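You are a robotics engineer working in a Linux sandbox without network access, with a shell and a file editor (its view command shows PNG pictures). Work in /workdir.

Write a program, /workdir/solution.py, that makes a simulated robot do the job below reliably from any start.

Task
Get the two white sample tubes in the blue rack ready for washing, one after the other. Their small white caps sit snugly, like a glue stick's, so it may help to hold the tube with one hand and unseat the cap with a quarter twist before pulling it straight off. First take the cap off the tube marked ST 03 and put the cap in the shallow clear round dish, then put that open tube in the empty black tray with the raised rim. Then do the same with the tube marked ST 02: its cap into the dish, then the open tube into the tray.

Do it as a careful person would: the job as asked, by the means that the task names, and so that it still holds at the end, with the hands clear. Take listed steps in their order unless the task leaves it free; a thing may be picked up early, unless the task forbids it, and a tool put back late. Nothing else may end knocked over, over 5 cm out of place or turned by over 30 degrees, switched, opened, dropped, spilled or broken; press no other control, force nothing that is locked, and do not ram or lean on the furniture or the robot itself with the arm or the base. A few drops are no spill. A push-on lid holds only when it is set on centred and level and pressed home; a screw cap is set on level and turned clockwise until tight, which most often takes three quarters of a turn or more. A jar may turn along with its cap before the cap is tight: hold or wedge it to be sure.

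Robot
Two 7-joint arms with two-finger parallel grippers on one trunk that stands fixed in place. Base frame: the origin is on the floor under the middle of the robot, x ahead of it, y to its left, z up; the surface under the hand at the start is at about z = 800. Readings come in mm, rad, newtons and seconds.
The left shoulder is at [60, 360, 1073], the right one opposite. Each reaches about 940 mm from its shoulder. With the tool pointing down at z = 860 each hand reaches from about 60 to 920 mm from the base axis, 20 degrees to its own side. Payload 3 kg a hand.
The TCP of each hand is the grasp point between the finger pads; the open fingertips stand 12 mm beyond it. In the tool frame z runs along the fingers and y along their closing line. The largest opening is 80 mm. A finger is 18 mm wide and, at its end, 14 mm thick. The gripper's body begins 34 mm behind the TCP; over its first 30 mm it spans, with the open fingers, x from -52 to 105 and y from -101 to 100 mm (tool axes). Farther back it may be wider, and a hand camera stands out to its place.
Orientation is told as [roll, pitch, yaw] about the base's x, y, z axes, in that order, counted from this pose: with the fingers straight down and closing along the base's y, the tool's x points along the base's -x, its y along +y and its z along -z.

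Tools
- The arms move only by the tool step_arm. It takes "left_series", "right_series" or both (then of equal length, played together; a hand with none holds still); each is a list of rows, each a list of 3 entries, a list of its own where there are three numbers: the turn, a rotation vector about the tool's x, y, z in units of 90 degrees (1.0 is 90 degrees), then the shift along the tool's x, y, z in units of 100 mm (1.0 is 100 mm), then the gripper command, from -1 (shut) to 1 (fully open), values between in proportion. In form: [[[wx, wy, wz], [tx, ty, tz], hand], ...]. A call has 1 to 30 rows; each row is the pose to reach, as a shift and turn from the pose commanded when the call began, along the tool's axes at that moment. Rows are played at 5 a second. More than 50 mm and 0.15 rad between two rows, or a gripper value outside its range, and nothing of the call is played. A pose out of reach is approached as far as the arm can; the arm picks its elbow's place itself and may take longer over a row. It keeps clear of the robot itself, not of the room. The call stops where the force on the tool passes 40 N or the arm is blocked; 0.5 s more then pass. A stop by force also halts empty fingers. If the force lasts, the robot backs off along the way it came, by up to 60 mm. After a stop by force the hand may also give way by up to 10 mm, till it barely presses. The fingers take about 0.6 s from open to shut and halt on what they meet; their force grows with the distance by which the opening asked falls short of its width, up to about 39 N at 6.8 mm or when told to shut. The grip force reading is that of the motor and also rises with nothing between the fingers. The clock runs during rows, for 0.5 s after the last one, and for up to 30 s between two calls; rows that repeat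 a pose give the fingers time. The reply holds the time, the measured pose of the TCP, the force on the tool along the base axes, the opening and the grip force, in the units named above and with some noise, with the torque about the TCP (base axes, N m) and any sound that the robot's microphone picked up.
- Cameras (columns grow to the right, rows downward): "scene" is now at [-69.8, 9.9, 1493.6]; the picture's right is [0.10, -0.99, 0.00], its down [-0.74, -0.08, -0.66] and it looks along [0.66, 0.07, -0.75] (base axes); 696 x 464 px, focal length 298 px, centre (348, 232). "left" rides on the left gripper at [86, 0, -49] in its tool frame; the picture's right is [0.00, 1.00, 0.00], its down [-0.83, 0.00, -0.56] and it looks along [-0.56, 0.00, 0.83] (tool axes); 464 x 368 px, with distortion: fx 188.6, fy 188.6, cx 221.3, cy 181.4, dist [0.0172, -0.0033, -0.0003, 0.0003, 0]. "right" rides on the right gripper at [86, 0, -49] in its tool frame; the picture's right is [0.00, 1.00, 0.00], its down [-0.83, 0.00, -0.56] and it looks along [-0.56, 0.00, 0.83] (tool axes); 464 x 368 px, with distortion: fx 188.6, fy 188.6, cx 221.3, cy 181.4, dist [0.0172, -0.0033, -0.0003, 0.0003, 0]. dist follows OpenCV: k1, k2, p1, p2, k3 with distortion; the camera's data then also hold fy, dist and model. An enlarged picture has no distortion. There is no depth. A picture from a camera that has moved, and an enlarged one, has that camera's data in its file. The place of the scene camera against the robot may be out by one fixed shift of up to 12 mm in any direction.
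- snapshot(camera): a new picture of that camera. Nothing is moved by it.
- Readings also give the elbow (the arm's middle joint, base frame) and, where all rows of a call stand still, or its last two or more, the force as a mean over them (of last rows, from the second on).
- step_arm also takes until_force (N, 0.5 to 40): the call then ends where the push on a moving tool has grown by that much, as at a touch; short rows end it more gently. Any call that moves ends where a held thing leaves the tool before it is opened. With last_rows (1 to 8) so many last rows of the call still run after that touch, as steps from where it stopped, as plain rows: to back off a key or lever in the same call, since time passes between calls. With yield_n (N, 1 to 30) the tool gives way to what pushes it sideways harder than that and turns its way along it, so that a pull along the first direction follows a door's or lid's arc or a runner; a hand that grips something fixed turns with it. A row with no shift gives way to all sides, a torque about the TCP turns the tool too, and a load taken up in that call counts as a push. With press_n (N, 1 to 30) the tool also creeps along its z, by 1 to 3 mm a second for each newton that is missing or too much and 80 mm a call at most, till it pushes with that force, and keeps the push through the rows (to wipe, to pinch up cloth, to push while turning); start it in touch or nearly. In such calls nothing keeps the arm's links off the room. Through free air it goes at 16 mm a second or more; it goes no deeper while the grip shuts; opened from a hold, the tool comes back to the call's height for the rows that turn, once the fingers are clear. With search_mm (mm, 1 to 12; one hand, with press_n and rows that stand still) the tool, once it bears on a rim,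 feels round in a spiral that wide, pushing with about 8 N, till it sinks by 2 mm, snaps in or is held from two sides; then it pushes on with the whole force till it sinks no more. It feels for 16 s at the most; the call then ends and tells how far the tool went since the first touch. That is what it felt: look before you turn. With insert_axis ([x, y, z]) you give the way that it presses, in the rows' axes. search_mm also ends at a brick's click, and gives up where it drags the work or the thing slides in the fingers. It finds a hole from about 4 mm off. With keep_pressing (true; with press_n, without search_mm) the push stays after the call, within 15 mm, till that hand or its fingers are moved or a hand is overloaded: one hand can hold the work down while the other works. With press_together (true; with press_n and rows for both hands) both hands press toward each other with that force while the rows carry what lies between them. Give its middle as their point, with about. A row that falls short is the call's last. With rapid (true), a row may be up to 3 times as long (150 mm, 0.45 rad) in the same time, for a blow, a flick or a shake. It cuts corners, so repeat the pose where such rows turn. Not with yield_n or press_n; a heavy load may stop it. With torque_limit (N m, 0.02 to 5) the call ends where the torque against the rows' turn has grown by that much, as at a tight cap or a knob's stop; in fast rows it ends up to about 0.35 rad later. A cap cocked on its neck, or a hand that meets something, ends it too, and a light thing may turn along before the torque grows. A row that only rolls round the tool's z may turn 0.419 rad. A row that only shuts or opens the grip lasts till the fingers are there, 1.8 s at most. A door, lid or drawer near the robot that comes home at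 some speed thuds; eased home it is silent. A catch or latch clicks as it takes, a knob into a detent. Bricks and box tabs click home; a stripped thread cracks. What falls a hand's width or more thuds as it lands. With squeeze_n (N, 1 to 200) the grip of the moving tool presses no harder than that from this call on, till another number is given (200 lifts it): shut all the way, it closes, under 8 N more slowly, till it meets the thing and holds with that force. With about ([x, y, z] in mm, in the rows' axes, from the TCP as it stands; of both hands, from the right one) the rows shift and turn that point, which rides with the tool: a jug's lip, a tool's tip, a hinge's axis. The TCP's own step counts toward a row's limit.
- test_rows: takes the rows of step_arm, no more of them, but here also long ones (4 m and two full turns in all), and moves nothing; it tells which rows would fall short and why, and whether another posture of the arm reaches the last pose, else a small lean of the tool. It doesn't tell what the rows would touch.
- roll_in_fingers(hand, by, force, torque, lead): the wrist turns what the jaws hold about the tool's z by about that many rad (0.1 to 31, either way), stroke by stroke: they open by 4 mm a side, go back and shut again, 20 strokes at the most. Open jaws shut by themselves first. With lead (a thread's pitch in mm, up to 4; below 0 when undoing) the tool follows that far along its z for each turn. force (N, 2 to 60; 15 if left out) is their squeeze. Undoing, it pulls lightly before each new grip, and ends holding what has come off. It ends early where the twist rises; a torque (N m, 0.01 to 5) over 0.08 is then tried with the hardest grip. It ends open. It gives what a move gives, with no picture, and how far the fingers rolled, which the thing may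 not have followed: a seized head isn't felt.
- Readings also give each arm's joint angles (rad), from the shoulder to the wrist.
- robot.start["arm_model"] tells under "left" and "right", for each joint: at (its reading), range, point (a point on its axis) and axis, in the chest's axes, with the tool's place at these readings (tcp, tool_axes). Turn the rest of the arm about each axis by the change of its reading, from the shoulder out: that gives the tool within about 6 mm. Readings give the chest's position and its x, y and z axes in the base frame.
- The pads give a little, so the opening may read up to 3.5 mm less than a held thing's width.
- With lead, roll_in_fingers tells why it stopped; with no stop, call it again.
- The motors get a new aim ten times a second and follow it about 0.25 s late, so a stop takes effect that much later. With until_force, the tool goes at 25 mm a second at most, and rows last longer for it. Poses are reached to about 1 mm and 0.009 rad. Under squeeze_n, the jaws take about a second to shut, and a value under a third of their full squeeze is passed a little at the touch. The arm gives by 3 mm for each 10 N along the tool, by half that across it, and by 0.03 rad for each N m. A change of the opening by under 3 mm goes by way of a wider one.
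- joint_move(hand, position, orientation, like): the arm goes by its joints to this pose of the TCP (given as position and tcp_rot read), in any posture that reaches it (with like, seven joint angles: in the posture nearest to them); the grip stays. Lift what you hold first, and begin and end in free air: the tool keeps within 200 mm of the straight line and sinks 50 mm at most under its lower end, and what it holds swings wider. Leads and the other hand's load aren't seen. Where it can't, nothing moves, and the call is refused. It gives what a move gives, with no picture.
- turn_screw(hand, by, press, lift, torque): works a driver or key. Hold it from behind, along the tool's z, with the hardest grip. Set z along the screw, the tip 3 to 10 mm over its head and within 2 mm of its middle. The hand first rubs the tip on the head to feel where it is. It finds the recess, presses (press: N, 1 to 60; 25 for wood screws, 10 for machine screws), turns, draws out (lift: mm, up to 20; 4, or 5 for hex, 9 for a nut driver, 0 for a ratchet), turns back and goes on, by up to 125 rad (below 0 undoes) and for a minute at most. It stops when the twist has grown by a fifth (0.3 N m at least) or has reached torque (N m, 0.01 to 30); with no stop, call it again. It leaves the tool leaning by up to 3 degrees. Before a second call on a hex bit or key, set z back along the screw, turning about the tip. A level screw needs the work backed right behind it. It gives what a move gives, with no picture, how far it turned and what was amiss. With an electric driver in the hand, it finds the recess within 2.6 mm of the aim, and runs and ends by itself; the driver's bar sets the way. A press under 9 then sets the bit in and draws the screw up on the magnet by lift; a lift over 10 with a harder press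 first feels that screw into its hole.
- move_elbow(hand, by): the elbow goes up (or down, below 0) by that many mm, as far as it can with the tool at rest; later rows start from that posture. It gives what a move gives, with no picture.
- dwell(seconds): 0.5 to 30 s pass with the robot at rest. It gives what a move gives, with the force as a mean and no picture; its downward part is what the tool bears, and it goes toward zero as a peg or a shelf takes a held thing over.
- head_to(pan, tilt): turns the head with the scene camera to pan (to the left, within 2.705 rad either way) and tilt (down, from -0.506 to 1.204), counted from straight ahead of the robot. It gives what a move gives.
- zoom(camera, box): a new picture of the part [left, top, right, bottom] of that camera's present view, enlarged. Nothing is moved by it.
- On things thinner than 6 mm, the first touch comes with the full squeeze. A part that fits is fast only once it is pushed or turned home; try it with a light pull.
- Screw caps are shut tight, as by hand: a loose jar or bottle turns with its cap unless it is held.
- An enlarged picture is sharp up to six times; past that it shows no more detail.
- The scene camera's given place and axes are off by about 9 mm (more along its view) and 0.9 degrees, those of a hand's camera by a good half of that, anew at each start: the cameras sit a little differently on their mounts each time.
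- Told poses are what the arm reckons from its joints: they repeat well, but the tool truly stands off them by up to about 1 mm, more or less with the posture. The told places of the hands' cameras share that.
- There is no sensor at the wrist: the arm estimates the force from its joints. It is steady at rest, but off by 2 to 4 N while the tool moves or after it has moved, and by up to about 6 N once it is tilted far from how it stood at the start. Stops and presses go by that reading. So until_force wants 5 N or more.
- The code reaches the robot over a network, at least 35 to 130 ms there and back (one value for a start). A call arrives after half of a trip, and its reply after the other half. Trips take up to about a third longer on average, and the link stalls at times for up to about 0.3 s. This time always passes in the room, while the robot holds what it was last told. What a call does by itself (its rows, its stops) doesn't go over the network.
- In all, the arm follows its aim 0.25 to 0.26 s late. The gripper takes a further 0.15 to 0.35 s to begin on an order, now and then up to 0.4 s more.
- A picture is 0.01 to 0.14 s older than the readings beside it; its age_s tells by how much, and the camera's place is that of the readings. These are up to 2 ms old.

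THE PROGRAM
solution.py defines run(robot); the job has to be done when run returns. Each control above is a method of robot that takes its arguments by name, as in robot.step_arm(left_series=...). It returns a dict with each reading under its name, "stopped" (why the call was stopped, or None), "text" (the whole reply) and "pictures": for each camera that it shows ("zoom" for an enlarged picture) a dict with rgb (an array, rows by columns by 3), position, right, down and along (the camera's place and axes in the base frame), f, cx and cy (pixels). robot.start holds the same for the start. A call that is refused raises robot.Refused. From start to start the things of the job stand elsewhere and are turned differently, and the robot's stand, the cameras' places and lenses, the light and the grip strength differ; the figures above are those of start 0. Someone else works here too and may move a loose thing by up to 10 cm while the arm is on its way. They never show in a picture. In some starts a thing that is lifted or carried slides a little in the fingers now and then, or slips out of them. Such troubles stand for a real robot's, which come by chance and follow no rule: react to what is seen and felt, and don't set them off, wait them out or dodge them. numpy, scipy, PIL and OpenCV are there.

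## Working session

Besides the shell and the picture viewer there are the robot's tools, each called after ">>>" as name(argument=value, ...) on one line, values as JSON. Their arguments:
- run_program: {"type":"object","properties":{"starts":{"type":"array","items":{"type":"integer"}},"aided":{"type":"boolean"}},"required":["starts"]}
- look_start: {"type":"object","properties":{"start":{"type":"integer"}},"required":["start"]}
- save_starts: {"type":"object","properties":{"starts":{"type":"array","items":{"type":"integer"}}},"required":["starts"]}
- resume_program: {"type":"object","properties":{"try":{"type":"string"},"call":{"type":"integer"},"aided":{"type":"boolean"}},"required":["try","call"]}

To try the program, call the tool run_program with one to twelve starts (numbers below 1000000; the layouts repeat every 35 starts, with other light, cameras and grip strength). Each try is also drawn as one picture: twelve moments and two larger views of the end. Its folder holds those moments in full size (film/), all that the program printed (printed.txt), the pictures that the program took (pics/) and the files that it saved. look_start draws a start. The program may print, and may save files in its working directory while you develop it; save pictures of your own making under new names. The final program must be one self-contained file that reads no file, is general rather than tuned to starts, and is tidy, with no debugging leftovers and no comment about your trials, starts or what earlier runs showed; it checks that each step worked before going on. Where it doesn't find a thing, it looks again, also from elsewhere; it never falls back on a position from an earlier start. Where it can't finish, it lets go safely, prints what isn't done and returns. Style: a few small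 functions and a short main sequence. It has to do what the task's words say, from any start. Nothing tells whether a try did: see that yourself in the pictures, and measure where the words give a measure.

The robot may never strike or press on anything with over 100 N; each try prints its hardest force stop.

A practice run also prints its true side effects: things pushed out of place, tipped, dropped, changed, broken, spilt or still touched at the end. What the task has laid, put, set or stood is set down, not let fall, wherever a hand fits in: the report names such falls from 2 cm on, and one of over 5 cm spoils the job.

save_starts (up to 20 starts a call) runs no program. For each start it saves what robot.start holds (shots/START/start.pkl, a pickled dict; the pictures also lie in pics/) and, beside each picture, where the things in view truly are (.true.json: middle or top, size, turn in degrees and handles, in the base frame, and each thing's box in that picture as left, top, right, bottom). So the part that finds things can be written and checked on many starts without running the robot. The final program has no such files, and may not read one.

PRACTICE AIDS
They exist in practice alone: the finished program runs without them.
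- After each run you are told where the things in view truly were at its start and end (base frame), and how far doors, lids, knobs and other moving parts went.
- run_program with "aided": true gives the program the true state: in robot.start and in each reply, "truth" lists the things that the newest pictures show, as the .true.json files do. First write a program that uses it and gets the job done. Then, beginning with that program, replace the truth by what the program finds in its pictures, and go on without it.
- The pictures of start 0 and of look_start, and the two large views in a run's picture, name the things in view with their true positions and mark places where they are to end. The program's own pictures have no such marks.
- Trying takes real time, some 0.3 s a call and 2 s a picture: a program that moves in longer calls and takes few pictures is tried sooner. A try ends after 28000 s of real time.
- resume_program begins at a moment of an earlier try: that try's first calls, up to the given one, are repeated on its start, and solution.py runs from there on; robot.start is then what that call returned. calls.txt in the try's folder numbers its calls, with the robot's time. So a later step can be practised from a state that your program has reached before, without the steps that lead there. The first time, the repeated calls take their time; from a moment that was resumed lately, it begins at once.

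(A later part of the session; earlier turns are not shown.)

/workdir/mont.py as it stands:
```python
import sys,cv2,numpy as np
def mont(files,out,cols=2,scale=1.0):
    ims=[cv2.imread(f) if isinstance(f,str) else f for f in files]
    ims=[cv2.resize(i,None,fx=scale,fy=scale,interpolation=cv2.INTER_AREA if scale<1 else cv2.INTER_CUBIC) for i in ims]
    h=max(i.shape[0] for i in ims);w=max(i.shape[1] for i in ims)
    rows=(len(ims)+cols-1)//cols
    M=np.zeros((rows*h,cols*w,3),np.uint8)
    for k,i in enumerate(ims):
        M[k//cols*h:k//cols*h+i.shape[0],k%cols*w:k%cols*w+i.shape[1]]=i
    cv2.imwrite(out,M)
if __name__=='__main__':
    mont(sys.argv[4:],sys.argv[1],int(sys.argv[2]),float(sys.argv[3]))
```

```bash
cd /workdir && wc -l main.py dev.py && cat main.py
```

```text
  665 main.py
   51 dev.py
  716 total
"""Uncap the sample tubes ST 03 and ST 02: each cap goes into the dish, each open tube into the tray.

Things are found by projecting simple models of them into the pictures and searching for the best
match. Lengths are in mm and angles in rad, in the base frame unless said otherwise.
"""
from functools import partial

import cv2
import numpy as np
from scipy import ndimage
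from scipy.spatial.transform import Rotation

UP = np.array([0.0, 0.0, 1.0])
FINGERS_DOWN = np.diag([-1.0, 1.0, -1.0])
BENCH = 800.0
RACK, TRAY = (270, 84, 8), (230, 160, 25)
SOCKETS = (-99, -33, 33, 99)
DISH_RADIUS, DISH_RIM = 43.3, BENCH + 14
STANDING, LYING = BENCH + 103, BENCH + 17  # height of a tube's middle
CAP_RADIUS, TUBE_RADIUS, TUBE_HALF = 11, 9, 95
CAP_CONTRAST = 0.25
LEFT_SHOULDER = (60, 360)
LEFT_HOME, RIGHT_HOME = np.array([470, 400, BENCH + 380]), np.array([480, -400, BENCH + 420])
DIGIT_STROKES = {
    "2": [(3, 9), (7, 3), (14, 2), (21, 4), (23, 11), (19, 19), (6, 30), (2, 38), (25, 38)],
    "3": [(3, 8), (7, 3), (14, 2), (21, 4), (22, 13), (11, 19), (23, 24), (23, 34), (14, 38), (6, 36), (2, 31)],
}


class Trouble(Exception):
    """A step did not work out."""


# ---------------------------------------------------------------- geometry

def grid(*axes):
    return np.stack(np.meshgrid(*axes, indexing="ij"), -1).astype(float)


def points(*axes):
    return grid(*axes).reshape(-1, len(axes))


def unit(vectors):
    return vectors / np.linalg.norm(vectors, axis=-1, keepdims=True)


def heading(angles):
    return np.stack([np.cos(angles), np.sin(angles), np.zeros_like(angles)], -1)


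def at(places, height):
    """The points at this height over places that begin with x and y."""
    return np.asarray(places)[..., :2] @ np.eye(2, 3) + height * UP


def distance(one, other):
    return np.linalg.norm(one[:2] - other[:2])


def turn(axis, angle):
    return Rotation.from_euler(axis, angle).as_matrix()


def down(yaw):
    """Tool axes with the fingers pointing down."""
    return turn("z", yaw) @ FINGERS_DOWN


def ahead(dip):
    """Tool axes with the fingers pointing ahead and the camera on top."""
    return turn("y", np.pi / 2 + dip) @ turn("z", np.pi)


def search(score, middle, reach, step, enough):
    """Coarse-to-fine search. Gives the best parameters and by how much their score exceeds enough."""
    reach, step = np.array(reach, float), np.array(step, float)
    for _ in range(5):
        trials = middle + points(*[np.arange(-r, r + s / 2, s) for r, s in zip(reach, step)])
        scores = np.concatenate([score(part, step[0]) for part in np.array_split(trials, len(trials) // 2000 + 1)])
        middle, reach, step = trials[scores.argmax()], np.minimum(reach, 2 * step), step / 2
    return middle, scores.max() - enough


# ---------------------------------------------------------------- pictures

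def pixels(pic, spots):
    ray = spots - pic["position"]
    depth = np.maximum(ray @ pic["along"], 1.0)
    x, y = ray @ pic["right"] / depth, ray @ pic["down"] / depth
    k1, k2 = pic.get("dist", (0, 0))[:2]
    r2 = np.minimum(x * x + y * y, 4)
    scale = pic["f"] * (1 + k1 * r2 + k2 * r2 * r2)
    return x * scale + pic["cx"], y * scale + pic["cy"]


def layered(pic):
    """The picture with log-scale layers in which light, white, black or blue things stand out."""
    log = np.log(cv2.GaussianBlur(np.float32(pic["rgb"]), (0, 0), 0.6) + 8)
    blue = log[..., 2] - log[..., 0]
    return dict(pic, light=log.mean(2), white=log.min(2) - 1.5 * np.ptp(log, axis=2),
                black=-2 * abs(blue - 0.2) - log[..., 0], blue=blue)


def photo(robot, camera, middle=None, reach=None):
    """A new picture: the whole view, or enlarged to what lies within reach of a middle."""
    pic = robot.snapshot(camera=camera)["pictures"][camera]
    if middle is not None:
        corners = np.transpose(pixels(pic, middle + points(*[(-r, r) for r in reach])))
        low, high = np.maximum(corners.min(0), 0), np.minimum(corners.max(0), pic["rgb"].shape[1::-1])
        if (high - low).min() > 20:
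            pic = robot.zoom(camera=camera, box=[int(v) for v in (*low, *high)])["pictures"]["zoom"]
    return layered(pic)


def sample(pic, layer, spots):
    """A layer's values where these points in space appear; NaN where they are out of sight."""
    u, v = pixels(pic, spots)
    return ndimage.map_coordinates(pic[layer], [v - 0.5, u - 0.5], order=1, cval=np.nan)


def contrast(pic, layer, edge, toward):
    """From -1 to 1: how clearly the layer steps up across these edge points, in this direction."""
    step = sample(pic, layer, edge + toward) - sample(pic, layer, edge - toward)
    return np.nan_to_num(np.tanh(1.2 * step)).mean(-1)


# ---------------------------------------------------------------- models of the things

def pad_score(pic, arm, shifts, slack):
    """How well the black finger pads match if the camera sits this far off, along the tool's axes."""
    scores = []
    for side in (-1, 1):
        for x, y, z, out in (([8.75], [2, 4, 6, 8], [8.6], [0.6, 0, 0.8]), ([-8.75], [2, 4, 6], [-6], [-0.4, 0, -0.9]),
                             ([-8.75], [0.2], [-4, -2, 5, 7], [0, -side, 0]), ([8.75], [9.2], [-3, 1, 5], [0, side, 0])):
            edge = points(x, side * (arm.width / 2 + np.array(y)), z) - shifts[:, None]
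            scores.append(contrast(pic, "light", arm.place(edge), arm.axes @ out * max(slack, 0.7)))
    return np.mean(scores, 0)


def outline_score(layer, size, pic, poses, slack):
    """How well a box that stands out in this layer is outlined at these poses (x, y, heading)."""
    scores, steps = [], np.linspace(-0.45, 0.45, 7)[:, None]
    for side in range(4):
        out = heading(poses[:, 2] + side * np.pi / 2)[:, None]
        edge = at(poses, BENCH)[:, None] + size[side % 2] / 2 * out + size[1 - side % 2] * steps * np.cross(UP, out)
        facing_away = ((pic["position"] - edge) * out).sum(-1, keepdims=True) < 0
        scores.append(contrast(pic, layer, edge + size[2] * UP * facing_away, -(2 + 0.6 * slack) * out))
    return np.mean(scores, 0)


def dish_score(pic, middles, slack):
    """The clear dish shows only by its rim, a thin dark ring on an otherwise plain ground."""
    gap, spokes, rings = 2 + slack, heading(np.arange(32) * np.pi / 16), []
    for radius in (DISH_RADIUS, DISH_RADIUS + 10):
        inner, rim, outer = [sample(pic, "light", middles[:, None] + (radius + r) * spokes) for r in (-gap, 0, gap)]
        rings.append(np.nan_to_num(np.clip((np.minimum(inner, outer) - rim) / 0.12, 0, 1)).mean(1))
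    return rings[0] - rings[1]


def cap_score(pic, middles, slack):
    """A cap is a white spot of its own size, whichever way it lies."""
    spokes = heading(np.arange(16) * np.pi / 8) @ [pic["right"], pic["down"], pic["along"]]
    spokes = unit(np.cross(spokes, (middles - pic["position"])[:, None]))
    core, inside, outside = [sample(pic, "white", middles[:, None] + r * spokes) for r in (4, 8.5, 15 + slack)]
    return np.nan_to_num(np.percentile(np.c_[core, inside], 8, 1) - np.percentile(outside, 70, 1))


def tube_frames(pic, middles, axes):
    """For each tube its axes: from foot to mouth, across the view, and toward the camera."""
    axes = np.broadcast_to(axes, middles.shape)
    across = unit(np.cross(axes, pic["position"] - middles))
    return np.stack([axes, across, np.cross(across, axes)], 1)


def neck_score(pic, middles, axes, slack):
    """Matches the dark neck between a tube's white body and its white mouth or cap."""
    frames, scores = tube_frames(pic, middles, axes), []
    for height, white_side in ((82, 1), (67.7, -1)):
        edge = middles[:, None] + [[height, -5, 7], [height, 0, 8.5], [height, 5, 7]] @ frames
        scores += [contrast(pic, "light", edge, white_side * gap * frames[:, :1]) for gap in (max(slack, 1), 7)]
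    return np.mean(scores, 0)


def tube_score(pic, middles, axes, slack):
    """Matches the neck and the two sides of the white body."""
    frames, scores = tube_frames(pic, middles, axes), [neck_score(pic, middles, axes, slack)]
    for side in (-1, 1):
        edge = middles[:, None] + points(np.arange(0, 65, 8), [TUBE_RADIUS * side], [0]) @ frames
        scores.append(contrast(pic, "white", edge, -side * max(slack, 1.2) * frames[:, 1:2]))
    return np.mean(scores, 0)


def is_capped(pic, tube):
    """Whether a standing tube's top has the outline of a cap rather than that of the narrower mouth."""
    across, scores = unit(np.cross(UP, pic["position"] - tube)), []
    for radius, top in ((10.5, 100), (8, 95.5)):
        sides = [contrast(pic, "white", tube + side * radius * across + points([0], [0], [88, 91, 94]), -side * across)
                 for side in (-1, 1)]
        scores.append(sum(sides) + 2 * contrast(pic, "white", tube + top * UP + np.outer([-4, 0, 4], across), -2 * UP))
    return scores[0] > scores[1]


def digit_lead(pic, tube, digit):
    """By how much the last figure of a standing tube's label is more like this digit than the other."""
    angle, height = grid(np.arange(-1.2, 1.2, 0.25 / TUBE_RADIUS), np.arange(37, 53, 0.25)).transpose(2, 0, 1)
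    x, y, _ = pic["position"] - tube
    surface = tube + TUBE_RADIUS * heading(np.arctan2(y, x) + angle) + height[..., None] * UP
    label = np.nan_to_num(sample(pic, "light", surface))
    ink, lead = np.float32(np.percentile(label, 90, axis=1, keepdims=True) - label), 0.0
    for name, stroke in DIGIT_STROKES.items():
        figure = cv2.polylines(np.zeros((46, 33), np.float32), [np.int32(stroke) + 3], False, 1.0, 4)
        lead += cv2.matchTemplate(ink, figure, cv2.TM_CCOEFF_NORMED).max() * (1 if name == digit else -1)
    return lead


# Each fit gives the best place within reach, and a margin that is above zero if the thing is seen there.

def fit_rack(pic, near, reach):
    return search(partial(outline_score, "blue", RACK, pic), at(near, 0), (reach, reach, 1.6), (12, 12, 0.15), 0.26)


def fit_tray(pic, near, reach):
    return search(partial(outline_score, "black", TRAY, pic), at(near, 0), (reach, reach, 1.6), (10, 10, 0.12), 0.36)


def fit_dish(pic, near, reach):
    return search(partial(dish_score, pic), at(near, DISH_RIM), (reach, reach, 0), (2.5, 2.5, 1), 0.38)


def fit_cap(pic, near, reach):
    return search(partial(cap_score, pic), at(near, BENCH + 11), (reach, reach, 0), (2, 2, 1), CAP_CONTRAST)


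def fit_standing(pics, near, reach):
    def score(middles, slack):
        return np.mean([tube_score(pic, middles, UP, slack) for pic in pics], 0)
    return search(score, at(near, STANDING), (reach, reach, 4), (4, 4, 4), 0.3)


def fit_lying(pic, near, reach):
    def score(poses, slack):
        return tube_score(pic, at(poses, LYING), heading(poses[:, 2]) - 0.06 * UP, slack + 1.5)
    return search(score, at(near, 0), (reach, reach, np.pi), (4, 4, 0.08), 0.4)


def fit_held(pic, arm):
    """Fits the middle of the tube in the fingers, along the tool's axes."""
    def score(middles, slack):
        return neck_score(pic, arm.place(middles), arm.axes[:, 0], slack)
    return search(score, np.array([-25, 0, 1.5]), (40, 0, 0), (2, 1, 1), 0.35)


def caps_in(pic, dish):
    spots = dish + points(np.arange(-33, 34, 1.5), np.arange(-33, 34, 1.5), [0])
    spots = spots[np.linalg.norm(spots - dish, axis=1) < DISH_RADIUS - 8]
    scores, caps = cap_score(pic, spots, 0), []
    while scores.max() > CAP_CONTRAST:
        caps.append(spots[scores.argmax()])
        scores[np.linalg.norm(spots - caps[-1], axis=1) < 17] = 0
    return caps


def new_white_spots(before, now):
    """The three places on the bench that have turned white most clearly between two scene pictures."""
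    spots = grid(np.arange(300, 900, 4), np.arange(-650, 600, 4), [BENCH + 12])[:, :, 0]
    old, new = [np.nan_to_num(sample(pic, "white", spots)) for pic in (before, now)]
    gain = ndimage.uniform_filter(new - np.maximum(ndimage.maximum_filter(old, 3), np.median(old)), 3)
    for _ in range(3):
        best = spots[np.unravel_index(gain.argmax(), gain.shape)]
        gain[np.linalg.norm(spots - best, axis=2) < 50] = -np.inf
        yield best


def plan_release(dish, caps, tubes):
    """The spot in the dish and the hand's axes that keep clear of the rim, the other cap and the tubes."""
    plans = points(np.arange(-20, 21, 2), np.arange(-20, 21, 2), np.linspace(-1.6, 1.6, 33))
    spots, tool_x = dish + at(plans, 0), -heading(plans[:, 2])

    def offset(thing):
        return ((thing - spots) * tool_x).sum(1), ((thing - spots) * np.cross(UP, tool_x)).sum(1)

    def clearance(thing, middle, half_x, half_y):
        x, y = offset(thing)
        return np.hypot(np.maximum(abs(x - middle) - half_x, 0), np.maximum(abs(y) - half_y, 0)) - CAP_RADIUS

    x, y = offset(dish)
    fingers = [DISH_RADIUS - 3 - np.hypot(abs(x) + 9, abs(y) + 30)]
    fingers += [clearance(cap, -2, 12, 30) for cap in caps or [dish - 14 * tool_x]]
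    body = [np.full(len(plans), 35.0)]
    body += [clearance(tube, *part) for tube in tubes for part in ((0, 45, 102), (55, 55, 25))]
    best = (3 * np.min(fingers, 0) + np.min(body, 0) - 10 * abs(plans[:, 2])).argmax()
    return spots[best], down(plans[best, 2])


# ---------------------------------------------------------------- arms

class Arm:
    def __init__(self, robot, name):
        self.robot, self.name, self.grip, self.camera_shift = robot, name, 1.0, np.zeros(3)
        self.note(robot.start)

    def note(self, reply):
        self.position = np.array(reply[self.name + "_position"])
        self.axes = turn("xyz", reply[self.name + "_tcp_rot"]) @ FINGERS_DOWN
        self.width, self.force = reply[self.name + "_grip_width"], np.array(reply[self.name + "_force"])
        return reply

    @property
    def holding(self):
        return self.grip == -1 and self.width > 10

    def place(self, spots):
        return self.position + spots @ self.axes.T

    def play(self, shift, spin, count, **options):
        """Shifts and turns the tool evenly over so many rows; only a guarded call may stop early."""
        shift, spin = shift @ self.axes / 100, spin @ self.axes / (np.pi / 2)
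        rows = [[(spin * i / count).tolist(), (shift * i / count).tolist(), self.grip] for i in range(1, count + 1)]
        reply = self.note(self.robot.step_arm(**{self.name + "_series": rows}, **options))
        if reply["stopped"] and "until_force" not in options:
            raise Trouble(reply["stopped"])
        return reply

    def move(self, position, axes=None, step=40, **options):
        axes = self.axes if axes is None else axes
        shift, spin = position - self.position, Rotation.from_matrix(axes @ self.axes.T).as_rotvec()
        count = int(max(np.linalg.norm(shift) / step, np.linalg.norm(spin) / 0.12)) + 1
        reply = self.play(shift, spin, min(count, 30), **options)
        if not reply["stopped"] and np.linalg.norm(position - self.position) > 15:
            raise Trouble(f"the {self.name} hand does not reach its place")
< truncated lines 336-341 >
...          orientation=angles.tolist(), like=[float(v) for v in posture]))
        if reply["stopped"]:
            raise Trouble(reply["stopped"])

    def fingers(self, opening):
        self.grip = opening / 40 - 1
        self.play(0 * UP, 0 * UP, 2)

    def rise(self, height=BENCH + 270):
        if height > self.position[2] + 3:
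            self.move(at(self.position, height))

    def look(self, middle=None, reach=None):
        pic = photo(self.robot, self.name, middle, reach)
        return dict(pic, position=pic["position"] + self.axes @ self.camera_shift)

    def calibrate(self):
        """Finds where the hand's camera truly sits from where it sees the finger pads."""
        pic = photo(self.robot, self.name, self.position, (30, 65, 25))
        self.camera_shift, margin = search(partial(pad_score, pic, self), np.zeros(3), (14, 14, 14), (2, 2, 2), 0.5)
        if margin < 0:
            self.move(self.position - [40, 0, 0])
            raise Trouble(f"the {self.name} camera does not see its fingers")

    def edges_between_fingers(self):
        """The edges seen where the top of a held cap would be."""
        spots = self.place(grid(np.arange(-23, 7, 0.5), np.arange(-21, 21, 0.5), [-13])[:, :, 0])
        patch = np.nan_to_num(sample(self.look(self.position, (25, 25, 25)), "light", spots))
        return np.dstack(np.gradient(cv2.GaussianBlur(patch, (0, 0), 1.5)))

    def lower(self, goal, axes, shortfall):
        """Goes gently down to the goal or to a touch, which must not come too early."""
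        if not self.move(goal + 30 * UP, axes, step=15, until_force=10):
            self.move(goal, axes, step=3, until_force=6)
        if self.position[2] > goal[2] + shortfall:
            raise Trouble(f"the {self.name} hand met something on its way down")


# ---------------------------------------------------------------- the job

class Job:
    def __init__(self, robot):
        self.robot, self.left, self.right = robot, Arm(robot, "left"), Arm(robot, "right")
        self.places = {}  # where the rack, the dish and the tray were last seen
        self.standing = []  # the tubes in the rack
        self.bench_before = None  # scene picture from before a thing is taken up
        self.caps_done, self.taken_lane = 0, None

    def stage(self):
        """Where the left hand changes between pointing down and pointing at the rack."""
        return at(self.places["rack"], BENCH + 210) + [-170, 60, 0]

    def leave_rack(self):
        left, stage = self.left, self.stage()
        left.move(np.r_[stage[0] + 45, left.position[1], left.position[2] + 20], step=25)
        left.move(stage, ahead(0.5))

    def park_left(self):
        if np.linalg.norm(self.left.position - LEFT_HOME) > 20:
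            if self.left.axes[2, 2] > -0.3:
                self.leave_rack()
            self.left.rise(BENCH + 210 if self.left.axes[2, 2] > -0.7 else BENCH + 240)
            self.left.jump(LEFT_HOME, down(-1.5), [-0.1, -0.3, 0, 2.1, 0, 1.3, -1.6])

    def park(self):
        if np.linalg.norm(self.right.position - RIGHT_HOME) > 20:
            self.right.rise()
            self.right.move(RIGHT_HOME, down(0))
        self.park_left()

    def overview(self, pan=0.0):
        self.park()
        self.robot.head_to(pan=pan, tilt=0.85)
        return photo(self.robot, "scene")

    def survey(self, name, fit, enlarge=False):
        """Finds a thing with the scene camera, looking ahead first and then to either side."""
        for pan, ys in ((0.0, (-420, -140, 140, 420)), (-0.6, (-650, -400)), (0.6, (400, 650))):
            pic = self.overview(pan)
            fits = [fit(photo(self.robot, "scene", tile, (190, 190, 0)) if enlarge else pic, tile, 140)
                    for tile in points((440, 720), ys, [BENCH])]
            place, margin = max(fits, key=lambda found: found[1])
            if margin > 0:
                self.places[name] = place
                return place
        raise Trouble(f"the {name} is not found")

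    def prepare(self):
        self.left.calibrate()
        self.right.calibrate()
        self.survey("dish", fit_dish, enlarge=True)

    def find_tube(self, digit):
        """Brings the left hand before the standing tube with this last digit; gives its middle and a close view."""
        left, rack = self.left, self.survey("rack", fit_rack)
        left.jump(self.stage(), ahead(0.5), [0.9, 0.1, -0.1, 2.3, -1.7, 0.8, -0.9])
        left.fingers(50)
        views = []
        for side in (70, -70):
            left.move(at(rack, BENCH + 120) + [-125, side, 0], ahead(0))
            views.append(left.look(at(rack, BENCH + 140), (20, 135, 70)))
        fits = [fit_standing(views, rack + offset * heading(rack[2]), 28) for offset in SOCKETS]
        self.standing = [tube for tube, margin in fits if margin > 0]
        for tube in sorted(self.standing, key=lambda tube: -sum(digit_lead(view, tube, digit) for view in views)):
            left.move(at(tube, BENCH + 120) - [70, 0, 0], ahead(0), step=25)
            close = left.look(at(tube, BENCH + 140), (10, 50, 70))
            tube, _ = fit_standing(views + [close], tube, 4)
            if fit_standing([close], tube, 0)[1] < 0:
                raise Trouble("the tube is not where it was seen")
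            if digit_lead(close, tube, digit) > 0:
                return tube, close
        return None, None

    def grip_tube(self, tube, height, dip):
        self.left.move(at(tube, height) - [3.5, 0, 0], ahead(dip), step=12)
        self.left.fingers(0)
        if not 14 < self.left.width < 24:
            self.left.fingers(50)
            raise Trouble("the fingers did not close on the tube")

    def twist_off(self, tube):
        """Grips the cap aslant, which gives the pads a purchase on it, twists it and pulls it straight up."""
        right, aslant = self.right, down(0.3) @ turn("x", 0.21)
        right.fingers(50)
        right.move(at(tube, BENCH + 330) - [0, 50, 0], down(0.3))
        right.move(at(tube, BENCH + 250), aslant)
        right.move(at(tube, BENCH + 188), aslant, step=12)
        right.fingers(0)
        right.play(0 * UP, 1.67 * UP, 16)
        for pull in [20] + [3] * 8:
            right.play(pull * UP, 0 * UP, min(pull, 10))
            if right.force[2] > -8:
                return right.rise()
        raise Trouble("the cap does not come off")

    def uncap(self, digit):
        self.bench_before = self.bench_before or self.overview()
        tube, close = self.find_tube(digit)
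        if tube is None:
            raise Trouble("the tube is not found in the rack")
        if is_capped(close, tube):
            self.grip_tube(tube, BENCH + 92, 0.04)
            try:
                self.twist_off(tube)
                if not self.right.holding:
                    raise Trouble("the cap is not in the fingers")
            except Trouble:
                self.right.fingers(50)
                raise
            finally:
                self.left.fingers(50)

    def pick_up_cap(self):
        right = self.right
        for spot in new_white_spots(self.bench_before, self.overview()):
            _, axes = plan_release(spot, [], self.standing)
            right.move(at(spot, BENCH + 270), axes)
            cap, margin = fit_cap(right.look(spot, (80, 80, 0)), spot, 40)
            if margin > 0:
                right.fingers(40)
                right.move(at(cap, BENCH + 270), axes)
                right.lower(at(cap, BENCH + 15), axes, 8)
                right.fingers(0)
                right.rise()
                if right.holding:
                    return
        raise Trouble("the cap fell and could not be picked up")

    def over_dish(self):
        """Brings the right hand low over a free spot in the dish, following the dish if it has moved."""
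        right, dish = self.right, self.places["dish"]
        for _ in range(4):
            right.rise()
            right.move(at(dish, BENCH + 270), plan_release(dish, [], self.standing)[1])
            pic = right.look(dish, (170, 170, 0))
            dish, margin = fit_dish(pic, dish, 130)
            if margin < 0:
                dish = self.survey("dish", fit_dish, enlarge=True)
                continue
            self.places["dish"] = dish
            spot, axes = plan_release(dish, caps_in(pic, dish)[:self.caps_done], self.standing)
            right.move(at(spot, BENCH + 270), axes)
            right.move(at(spot, BENCH + 100), axes, step=25)
            close, margin = fit_dish(right.look(), dish, 12)
            if margin > 0 and distance(close, dish) < 10:
                return spot + close - dish, axes
        raise Trouble("the dish is not where it was seen")

    def release_cap(self):
        """Opens the fingers, and stays low in the dish for as long as the light cap clings to a pad."""
        right = self.right
        held = right.edges_between_fingers()[6:-6, 16:-16]
        right.fingers(31)
        right.rise(right.position[2] + 6)
        for _ in range(20):
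            if cv2.matchTemplate(right.edges_between_fingers(), held, cv2.TM_CCOEFF_NORMED).max() < 0.55:
                break
            self.robot.dwell(seconds=5)
        right.move(right.position + 25 * UP, step=5)
        right.rise()

    def put_cap(self, digit):
        right = self.right
        self.park_left()
        if not right.holding:
            self.pick_up_cap()
        spot, axes = self.over_dish()
        right.lower(at(spot, BENCH + 18), axes, 5)
        self.release_cap()
        pic = right.look(spot, (170, 170, 0))
        dish, margin = fit_dish(pic, spot, 130)
        if margin < 0 or len(caps_in(pic, dish)) <= self.caps_done:
            raise Trouble("the cap is not seen in the dish")
        self.caps_done, self.bench_before = self.caps_done + 1, None

    def swing_over(self, pose, period):
        """Brings the left hand over a pose (x, y, heading); its yaw is that heading, give or take the period."""
        bearing = np.arctan2(pose[1] - LEFT_SHOULDER[1], pose[0] - LEFT_SHOULDER[0])
        yaw = bearing - 3.3 + (pose[2] - bearing + 3.3) % period
        posture = [-bearing, -0.1, 0, 2.2, 0, 1, yaw - bearing]
        self.left.jump(at(pose, BENCH + 240) - 25 * heading(yaw), down(yaw), posture)
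        return yaw

    def pick_up_tube(self):
        left = self.left
        for spot in new_white_spots(self.bench_before, self.overview()):
            self.swing_over(at(spot, -1.5), np.pi)
            tube, margin = fit_lying(left.look(), spot, 70)
            if margin > 0:
                yaw = self.swing_over(tube + np.pi * UP, 2 * np.pi)
                tube, _ = fit_lying(left.look(), tube, 12)
                grip = at(tube, LYING) + 10 * heading(tube[2])
                left.fingers(40)
                left.move(at(grip, BENCH + 240))
                left.lower(grip, down(yaw) @ turn("y", -0.06), 8)
                left.fingers(0)
                left.rise(BENCH + 240)
                if left.holding:
                    return
        raise Trouble("the tube fell and could not be picked up")

    def held_middle(self, pic):
        middle, margin = fit_held(pic, self.left)
        if margin < 0 or not self.left.holding:
            raise Trouble("the tube is not seen in the fingers")
        return middle

    def take_tube(self, digit):
        left = self.left
        self.bench_before = self.bench_before or self.overview()
        tube, _ = self.find_tube(digit)
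        if tube is None:
            return self.pick_up_tube()
        self.grip_tube(tube, BENCH + 113, 0)
        left.move(left.position + 80 * UP, step=15)
        left.rise(BENCH + 85 + TUBE_HALF - self.held_middle(left.look())[0])
        self.leave_rack()

    def look_past_tube(self):
        """A picture from the left hand in which the held tube is blanked out of the black layer."""
        pic = self.left.look()
        outline = self.left.place(np.array([[-100, -15, 0], [-100, 15, 0], [110, 12, 0], [110, -12, 0]]))
        cv2.fillConvexPoly(pic["black"], np.int32(np.transpose(pixels(pic, outline))), np.nan)
        return pic

    def over_tray(self, tray):
        """Brings the left hand low over the tray in two steps, checking at each that the tray is still there."""
        yaw = self.swing_over(tray, np.pi)
        for height, allowed in ((200, 45), (120, 12)):
            self.left.move(at(tray, BENCH + height) - 25 * heading(yaw), down(yaw))
            pic, before = self.look_past_tube(), tray
            tray, margin = fit_tray(pic, tray, 120)
            if margin < 0 or distance(tray, before) > allowed:
                raise Trouble("the tray is not where it was seen")
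            yaw += (tray[2] - yaw + np.pi / 2) % np.pi - np.pi / 2
        return tray, yaw, pic

    def put_tube(self, digit):
        left, tray = self.left, self.survey("tray", fit_tray)
        if not left.holding:
            self.take_tube(digit)
        tray, yaw, pic = self.over_tray(tray)
        axes, across = down(yaw) @ turn("y", -0.05), heading(yaw + np.pi / 2)
        free = tray - self.places["rack"] if self.taken_lane is None else -self.taken_lane
        lane = across * np.copysign(33, across @ free)
        goal = at(tray, LYING - 2) + lane - axes @ self.held_middle(pic)
        left.move(goal + 70 * UP, axes)
        left.lower(goal, axes, 10)
        left.fingers(32)
        left.rise(BENCH + 240)
        pic = left.look()
        tray, tray_margin = fit_tray(pic, tray, 120)
        if min(tray_margin, fit_lying(pic, tray + lane, 20)[1]) < 0:
            raise Trouble("the tube is not seen in the tray")
        self.taken_lane, self.bench_before = lane, None

    def finish(self):
        """Sets down whatever is still held and takes both hands clear."""
        self.park()
        for arm in (self.right, self.left):
            if arm.holding:
                arm.lower(at(arm.position, BENCH + 15), arm.axes, np.inf)
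                arm.fingers(40)
        self.park()

    def attempt(self, step, *args):
        """Runs a step, which looks afresh each time, until it works. Gives the last trouble if it never does."""
        for _ in range(4):
            try:
                return step(*args)
            except (Trouble, self.robot.Refused) as trouble:
                last = str(trouble)
        return last


def run(robot):
    job = Job(robot)
    steps = [("get ready", job.prepare)]
    for mark in ("ST 03", "ST 02"):
        steps += [(f"take the cap off {mark}", partial(job.uncap, mark[-1])),
                  (f"put the cap of {mark} in the dish", partial(job.put_cap, mark[-1])),
                  (f"put {mark} in the tray", partial(job.put_tube, mark[-1]))]
    for index, (_, step) in enumerate(steps):
        trouble = job.attempt(step)
        if trouble:
            print(f"Stopped: {trouble}. Not done:", "; ".join(name for name, _ in steps[index:]))
            break
    if job.attempt(job.finish):
        print("Not done: take the hands clear")
```

```bash
cd /workdir && cat dev.py && cat data.py && cat sh.py && ls
```

```text
# ================= development wrapper
import pickle as _pk, sys as _sys, traceback as _tb
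_log=open('log.txt','w');_SH=[];_last={};_truth={}
def _p(*a): print(*a,file=_log,flush=True)
def _where():
    f=_sys._getframe(2);n=[]
    while f:
        if f.f_globals is globals() and not f.f_code.co_name.startswith(('_','<')) and f.f_code.co_name not in('run','attempt','photo','look','play','move'): n.append(f.f_code.co_name)
        f=f.f_back
    return n[:3][::-1]
def _where2(): return _where()
def _short(r):
    return ' '.join(f"{t['name'].split()[-1]}{[int(v) for v in t['centre']]}/{int(t['yaw'])}/{t['tilt']}".replace(' ','') for t in r.get('truth',[]) if t['name'] in('sample tube','tube cap','petri dish','black tube tray','blue tube rack') and 'centre' in t and 'tilt' in t)
class _Proxy:
    def __init__(s,r): s._r=r;_last.update(r.start)
    def __getattr__(s,n):
        a=getattr(s._r,n)
        if n in('start','Refused'): return a
        def _call(**k):
            r=a(**k);w=_where();_last['n']=_last.get('n',0)+1
            if n in('snapshot','zoom'):
                c=k['camera'];h=c if c!='scene' else 'left'
                if n=='zoom': _SH.pop()
                _SH.append(dict(tag=w[-1] if w else '',path=w,cam=c,pic=list(r['pictures'].values())[0],truth=r.get('truth',[]),pos=np.array(_last[h+'_position']),axes=turn('xyz',_last[h+'_tcp_rot'])@FINGERS_DOWN,width=_last[h+'_grip_width'],shift=_truth.get(c)))
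                if n=='snapshot': _p('#%d'%_last['n'],'PIC',len(_SH)-1,c,'/'.join(w),_short(r))
            else:
                _last.update(r);h='left' if 'left_series' in k or k.get('hand')=='left' else 'right'
                extra=[f'{q}:{v}'[:160] for q,v in r.items() if not q.startswith(('left_','right_','chest','head','stopped','stops so','left joints','right joints')) and q not in('t','text','truth','pictures')]
                _p('#%d'%_last['n'],r['t'],h,'/'.join(w),n if n!='step_arm' else '',r[h+'_position'],'F',r[h+'_force'],'w',r[h+'_grip_width'],r[h+'_finger_force'],'STOP '+r['stopped'][:110] if r['stopped'] else '',*extra)
                if r.get('truth'): _p('      ',_short(r))
            return r
        return _call
def _wrap(name):
    f=globals()[name]
    def _g(*a,**k):
        r=f(*a,**k)
        if not(name.startswith('fit_') and r[1]<-.08 and 'survey' in _where2()): _p('   FIT',name,*[np.round(np.float64(v),2).tolist() for v in (r if isinstance(r,tuple) else (r,))],*[v for v in a if isinstance(v,str)]);return r
    globals()[name]=_g
for _n in [n for n in list(globals()) if n.startswith('fit_') or n in('digit_lead','caps_in','is_capped')]: _wrap(_n)
_cal=Arm.calibrate
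def _cal2(s,*a): _cal(s,*a);_truth[s.name]=s.camera_shift;_p('   CAL',s.name,s.camera_shift)
Arm.calibrate=_cal2
def _tinit(s,*a): Exception.__init__(s,*a);_p('TROUBLE',*a)
Trouble.__init__=_tinit
_run=run
def run(robot):
    try: _run(_Proxy(robot));_p('END')
    except Exception: _p('CRASH',_tb.format_exc())
    finally: _pk.dump(_SH,open('shots.pkl','wb'))
import pickle,glob,numpy as np,cv2
from mont import mont
def shots(pat,*tags):
    for f in sorted(glob.glob(f'runs/{pat}/shots.pkl')):
        for i,s in enumerate(pickle.load(open(f,'rb'))):
            if s['tag'] in tags:
                s['run']=f.split('/')[1];s['i']=i;s['start']=int(s['run'].split('start')[1]);yield s
def true(s,name): return [t for t in s['truth'] if t['name']==name and 'centre' in t and 'size' in t]
def label(im,t):
    im=np.ascontiguousarray(im[...,::-1] if im.ndim==3 else np.dstack([im]*3)).astype(np.uint8);cv2.putText(im,t,(4,14),0,.5,(0,255,0),1);return im
_c={}
def fixed(s):
    import t2
    from scipy.spatial.transform import Rotation
    c=s['cam'];p=dict(s['pic'])
    if c=='scene': return p
    k=s['start'],c
    if k not in _c:
        d=pickle.load(open(f'shots/{s["start"]}/start.pkl','rb'))
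        _c[k]=t2.calib(d['pictures'][c],np.array(d[c+'_position']),Rotation.from_euler('xyz',d[c+'_tcp_rot']).as_matrix()@t2.DOWN,d[c+'_grip_width'],(8.6,-6,.2,9.2))[0]
    p['position']=p['position']+s['axes']@_c[k];return p
def plan(p,c,half,step,z):
    import vis
    G=vis.grid(c[0]+np.arange(half,-half,-step),c[1]+np.arange(half,-half,-step),[z])[:,:,0]
    u,v=vis.pixels(p,G);return cv2.remap(p['rgb'],np.float32(u-.5),np.float32(v-.5),1)
def fixed2(s):
    import main
    if 'shift' not in s: return main.layered(fixed(s))
    p=dict(s['pic'])
    if s['shift'] is not None: p['position']=p['position']+s['axes']@s['shift']
    return main.layered(p)
def load(run): 
    S=pickle.load(open(f'runs/{run}/shots.pkl','rb'));return S
import pickle,sys,cv2
from mont import mont
S=pickle.load(open(f'runs/{sys.argv[1]}/shots.pkl','rb'))
tags=sys.argv[4:]
ims=[]
for i,s in enumerate(S):
    if s['tag'] in tags or str(i) in tags:
        im=s['pic']['rgb'][...,::-1].copy();cv2.putText(im,f"{i} {s['tag']}",(4,16),0,.6,(0,255,0),2);ims.append(im)
mont(ims,'v/a.png',int(sys.argv[2]),float(sys.argv[3]))
aided1.py
aided2.py
data.py
dev.py
ev.py
f.sh
kin.py
lg.sh
log.txt
main.py
mont.py
motion0.py
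pathchk.py
pics
runs
sh.py
shots
solution.py
start0
summ.py
t1.py
t10.py
t11.py
t12.py
t13.py
t2.py
t3.py
t4.py
t5.py
t6.py
t7.py
t8.py
t9.py
v
vis.py
vis0.py
```

```bash
cd /workdir && sed -n 330,345p main.py && cat main.py dev.py > solution.py && python -c "import solution" && cat mont.py summ.py lg.sh
```

```text
        if not reply["stopped"] and np.linalg.norm(position - self.position) > 15:
            raise Trouble(f"the {self.name} hand does not reach its place")
        return reply["stopped"]

    def jump(self, position, axes, posture):
        angles = Rotation.from_matrix(axes @ FINGERS_DOWN).as_euler("xyz")
        reply = self.note(self.robot.joint_move(hand=self.name, position=[float(v) for v in position],
                                                orientation=angles.tolist(), like=[float(v) for v in posture]))
        if reply["stopped"]:
            raise Trouble(reply["stopped"])

    def fingers(self, opening):
        self.grip = opening / 40 - 1
        self.play(0 * UP, 0 * UP, 2)

    def rise(self, height=BENCH + 270):
import sys,cv2,numpy as np
def mont(files,out,cols=2,scale=1.0):
    ims=[cv2.imread(f) if isinstance(f,str) else f for f in files]
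    ims=[cv2.resize(i,None,fx=scale,fy=scale,interpolation=cv2.INTER_AREA if scale<1 else cv2.INTER_CUBIC) for i in ims]
    h=max(i.shape[0] for i in ims);w=max(i.shape[1] for i in ims)
    rows=(len(ims)+cols-1)//cols
    M=np.zeros((rows*h,cols*w,3),np.uint8)
    for k,i in enumerate(ims):
        M[k//cols*h:k//cols*h+i.shape[0],k%cols*w:k%cols*w+i.shape[1]]=i
    cv2.imwrite(out,M)
if __name__=='__main__':
    mont(sys.argv[4:],sys.argv[1],int(sys.argv[2]),float(sys.argv[3]))
import json,pickle,glob,sys
for s in range(35):
    try: d=pickle.load(open(f'shots/{s}/start.pkl','rb'))
    except: continue
    th={}
    for c in ['scene','left','right']:
        for t in json.load(open(f'shots/{s}/pics/000_{c}.true.json'))['things']:
            if 'centre' in t: th[(t['name'],tuple(t['centre']))]=t
    print('---',s,'L',d['left_position'],d['left_tcp_rot'],'R',d['right_position'],d['right_tcp_rot'],d['head pan, tilt'],d['chest position'])
    for k in sorted(th):
        t=th[k]
        if 'size' in t: print('   ',t['name'],t['centre'],t.get('size'),t.get('yaw'),t.get('tilt'),t.get('foot_top_z'))
d=$(ls -d runs/* | tail -1); cat $d/log.txt | sed 's/ q .*//' | tr -s ' ' | sed 's/\.0\b//g'
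```

>>> run_program(starts=[36,37,38,39,40,41], aided=true)

```text
start 36: the program ran to its end; ended at 10 s after 24 calls; force stops 0; side effects: none; picture: runs/020_start36/film.png
truly, at the start (base frame, mm): sample tube middle [734.0, -164.0, 903.0], turned -105.0 degrees; petri dish middle [629.0, -284.0, 807.0], turned 113.0 degrees; black tube tray top [509.0, 359.0, 802.0], turned -111.0 degrees; sample tube middle [734.0, -98.0, 903.0], turned -80.0 degrees; tube cap middle [734.0, -164.0, 995.0], turned -105.0 degrees; tube cap middle [734.0, -98.0, 995.0], turned -80.0 degrees; blue tube rack middle [730.0, -65.0, 819.0], turned -90.0 degrees; black tube tray middle [509.0, 359.0, 812.0], turned -111.0 degrees; crust crumb middle [719.0, 287.0, 804.0], turned -37.0 degrees
truly, at the end (base frame, mm): sample tube middle [734.0, -164.0, 903.0], turned -105.0 degrees; petri dish middle [629.0, -284.0, 807.0], turned 113.0 degrees; black tube tray top [509.0, 359.0, 802.0], turned -111.0 degrees; sample tube middle [734.0, -98.0, 903.0], turned -80.0 degrees; black tube tray middle [509.0, 359.0, 812.0], turned -111.0 degrees; tube cap middle [734.0, -164.0, 995.0], turned -105.0 degrees

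start 37: the program ran to its end; ended at 11 s after 24 calls; force stops 0; side effects: none; picture: runs/020_start37/film.png
truly, at the start (base frame, mm): sample tube middle [734.0, -164.0, 903.0], turned -105.0 degrees; petri dish middle [498.0, -226.0, 807.0], turned 131.0 degrees; black tube tray top [530.0, 60.0, 802.0], turned 153.0 degrees; sample tube middle [734.0, -98.0, 903.0], turned -80.0 degrees; tube cap middle [734.0, -164.0, 995.0], turned -105.0 degrees; tube cap middle [734.0, -98.0, 995.0], turned -80.0 degrees; black tube tray middle [530.0, 60.0, 812.0], turned 153.0 degrees
truly, at the end (base frame, mm): sample tube middle [734.0, -164.0, 903.0], turned -105.0 degrees; petri dish middle [498.0, -226.0, 807.0], turned 131.0 degrees; black tube tray top [530.0, 60.0, 802.0], turned 153.0 degrees; sample tube middle [734.0, -98.0, 903.0], turned -80.0 degrees; tube cap middle [734.0, -164.0, 995.0], turned -105.0 degrees

start 38: the program ran to its end; ended at 11 s after 24 calls; force stops 0; side effects: none; picture: runs/020_start38/film.png
truly, at the start (base frame, mm): sample tube middle [634.0, -164.0, 903.0], turned -105.0 degrees; petri dish middle [445.0, -443.0, 807.0], turned 46.0 degrees; black tube tray top [439.0, 408.0, 802.0], turned 161.0 degrees; sample tube middle [634.0, -98.0, 903.0], turned -80.0 degrees; tube cap middle [634.0, -164.0, 995.0], turned -105.0 degrees; tube cap middle [634.0, -98.0, 995.0], turned -80.0 degrees; crust crumb middle [605.0, 259.0, 804.0], turned -71.0 degrees; crust crumb middle [619.0, 287.0, 804.0], turned -37.0 degrees; blue tube rack middle [630.0, -65.0, 819.0], turned -90.0 degrees; crust crumb middle [684.0, 298.0, 804.0], turned 28.0 degrees; tester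 power switch middle [836.0, -303.0, 891.0], turned to -0.0 degrees (shut 0.0, open 18.0); crust crumb middle [654.0, 371.0, 804.0], turned 0.0 degrees; black tube tray middle [439.0, 408.0, 812.0], turned 161.0 degrees; crust crumb middle [657.0, 415.0, 804.0], turned -38.0 degrees; grey rock core middle [645.0, -501.0, 809.0], turned -90.0 degrees
truly, at the end (base frame, mm): sample tube middle [634.0, -164.0, 903.0], turned -105.0 degrees; petri dish middle [445.0, -443.0, 807.0], turned 46.0 degrees; black tube tray top [439.0, 408.0, 802.0], turned 161.0 degrees; sample tube middle [634.0, -98.0, 903.0], turned -80.0 degrees; tube cap middle [634.0, -164.0, 995.0], turned -105.0 degrees; black tube tray middle [439.0, 408.0, 812.0], turned 161.0 degrees; tube cap middle [634.0, -98.0, 995.0], turned -80.0 degrees; crust crumb middle [654.0, 371.0, 804.0], turned 0.0 degrees; crust crumb middle [619.0, 287.0, 804.0], turned -37.0 degrees; crust crumb middle [657.0, 415.0, 804.0], turned -38.0 degrees; crust crumb middle [605.0, 259.0, 804.0], turned -71.0 degrees; crust crumb middle [673.0, 490.0, 803.0], turned -72.0 degrees; crust crumb middle [694.0, 454.0, 803.0], turned -38.0 degrees; crust crumb middle [684.0, 298.0, 804.0], turned 28.0 degrees; crust crumb middle [664.0, 262.0, 803.0], turned 82.0 degrees; crust crumb middle [655.0, 247.0, 803.0], turned 88.0 degrees
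truly, parts that move: tester power switch turns from 0 (shut) to 18 (open) degrees: -0 at the start, -0 to -0 on the way, -0 at the end

start 39: the program ran to its end; ended at 9 s after 24 calls; force stops 0; side effects: none; picture: runs/020_start39/film.png
truly, at the start (base frame, mm): sample tube middle [634.0, -164.0, 903.0], turned -105.0 degrees; petri dish middle [363.0, -413.0, 807.0], turned -27.0 degrees; black tube tray top [391.0, 301.0, 802.0], turned 7.0 degrees; sample tube middle [634.0, -98.0, 903.0], turned -80.0 degrees; tube cap middle [634.0, -164.0, 995.0], turned -105.0 degrees; tube cap middle [634.0, -98.0, 995.0], turned -80.0 degrees; crust crumb middle [605.0, 259.0, 804.0], turned -71.0 degrees; crust crumb middle [619.0, 287.0, 804.0], turned -37.0 degrees; crust crumb middle [684.0, 298.0, 804.0], turned 28.0 degrees; crust crumb middle [654.0, 371.0, 804.0], turned 0.0 degrees; crust crumb middle [657.0, 415.0, 804.0], turned -38.0 degrees; black tube tray middle [391.0, 301.0, 812.0], turned 7.0 degrees; blue tube rack middle [630.0, -65.0, 819.0], turned -90.0 degrees; flat pebble middle [829.0, 339.0, 808.0], turned -107.0 degrees
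truly, at the end (base frame, mm): sample tube middle [634.0, -164.0, 903.0], turned -105.0 degrees; petri dish middle [363.0, -413.0, 807.0], turned -27.0 degrees; black tube tray top [391.0, 301.0, 802.0], turned 7.0 degrees; sample tube middle [634.0, -98.0, 903.0], turned -80.0 degrees; tube cap middle [634.0, -164.0, 995.0], turned -105.0 degrees; black tube tray middle [391.0, 301.0, 812.0], turned 7.0 degrees; tube cap middle [634.0, -98.0, 995.0], turned -80.0 degrees; crust crumb middle [654.0, 371.0, 804.0], turned 0.0 degrees; crust crumb middle [619.0, 287.0, 804.0], turned -37.0 degrees; crust crumb middle [657.0, 415.0, 804.0], turned -38.0 degrees; crust crumb middle [605.0, 259.0, 804.0], turned -71.0 degrees; crust crumb middle [673.0, 490.0, 803.0], turned -72.0 degrees; crust crumb middle [694.0, 454.0, 803.0], turned -38.0 degrees; crust crumb middle [684.0, 298.0, 804.0], turned 28.0 degrees; crust crumb middle [664.0, 262.0, 803.0], turned 82.0 degrees; crust crumb middle [655.0, 247.0, 803.0], turned 88.0 degrees

start 40: the program ran to its end; ended at 11 s after 24 calls; force stops 0; side effects: none; picture: runs/020_start40/film.png
truly, at the start (base frame, mm): sample tube middle [684.0, -214.0, 903.0], turned -105.0 degrees; petri dish middle [693.0, -343.0, 807.0], turned -116.0 degrees; black tube tray top [498.0, -14.0, 802.0], turned 9.0 degrees; sample tube middle [684.0, -148.0, 903.0], turned -80.0 degrees; tube cap middle [684.0, -214.0, 995.0], turned -105.0 degrees; tube cap middle [684.0, -148.0, 995.0], turned -80.0 degrees; black tube tray middle [498.0, -14.0, 812.0], turned 9.0 degrees; grey rock core middle [695.0, -551.0, 809.0], turned -90.0 degrees; tester power switch middle [886.0, -353.0, 891.0], turned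 to -0.0 degrees (shut 0.0, open 18.0); brown rock core middle [695.0, -591.0, 809.0], turned -90.0 degrees; blue tube rack middle [680.0, -115.0, 819.0], turned -90.0 degrees; white core tray middle [695.0, -590.0, 806.0], turned -90.0 degrees
truly, at the end (base frame, mm): sample tube middle [684.0, -214.0, 903.0], turned -105.0 degrees; petri dish middle [693.0, -343.0, 807.0], turned -116.0 degrees; black tube tray top [498.0, -14.0, 802.0], turned 9.0 degrees; sample tube middle [684.0, -148.0, 903.0], turned -80.0 degrees; tube cap middle [684.0, -214.0, 995.0], turned -105.0 degrees; tube cap middle [684.0, -148.0, 995.0], turned -80.0 degrees; crust crumb middle [707.0, 365.0, 804.0], turned -38.0 degrees; crust crumb middle [655.0, 552.0, 803.0], turned -69.0 degrees
truly, parts that move: tester power switch turns from 0 (shut) to 18 (open) degrees: -0 at the start, -0 to -0 on the way, -0 at the end

start 41: the program ran to its end; ended at 10 s after 24 calls; force stops 0; side effects: none; picture: runs/020_start41/film.png
truly, at the start (base frame, mm): sample tube middle [684.0, -164.0, 903.0], turned -105.0 degrees; petri dish middle [698.0, -279.0, 807.0], turned 154.0 degrees; black tube tray top [528.0, 46.0, 802.0], turned -178.0 degrees; sample tube middle [684.0, -98.0, 903.0], turned -80.0 degrees; tube cap middle [684.0, -164.0, 995.0], turned -105.0 degrees; tube cap middle [684.0, -98.0, 995.0], turned -80.0 degrees; black tube tray middle [528.0, 46.0, 812.0], turned -178.0 degrees
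truly, at the end (base frame, mm): sample tube middle [684.0, -164.0, 903.0], turned -105.0 degrees; petri dish middle [698.0, -279.0, 807.0], turned 154.0 degrees; black tube tray top [528.0, 46.0, 802.0], turned -178.0 degrees; sample tube middle [684.0, -98.0, 903.0], turned -80.0 degrees; tube cap middle [684.0, -164.0, 995.0], turned -105.0 degrees; tube cap middle [684.0, -98.0, 995.0], turned -80.0 degrees; crust crumb middle [669.0, 287.0, 804.0], turned -37.0 degrees; crust crumb middle [655.0, 259.0, 804.0], turned -71.0 degrees; crust crumb middle [704.0, 371.0, 804.0], turned 0.0 degrees; crust crumb middle [707.0, 415.0, 804.0], turned -38.0 degrees
```

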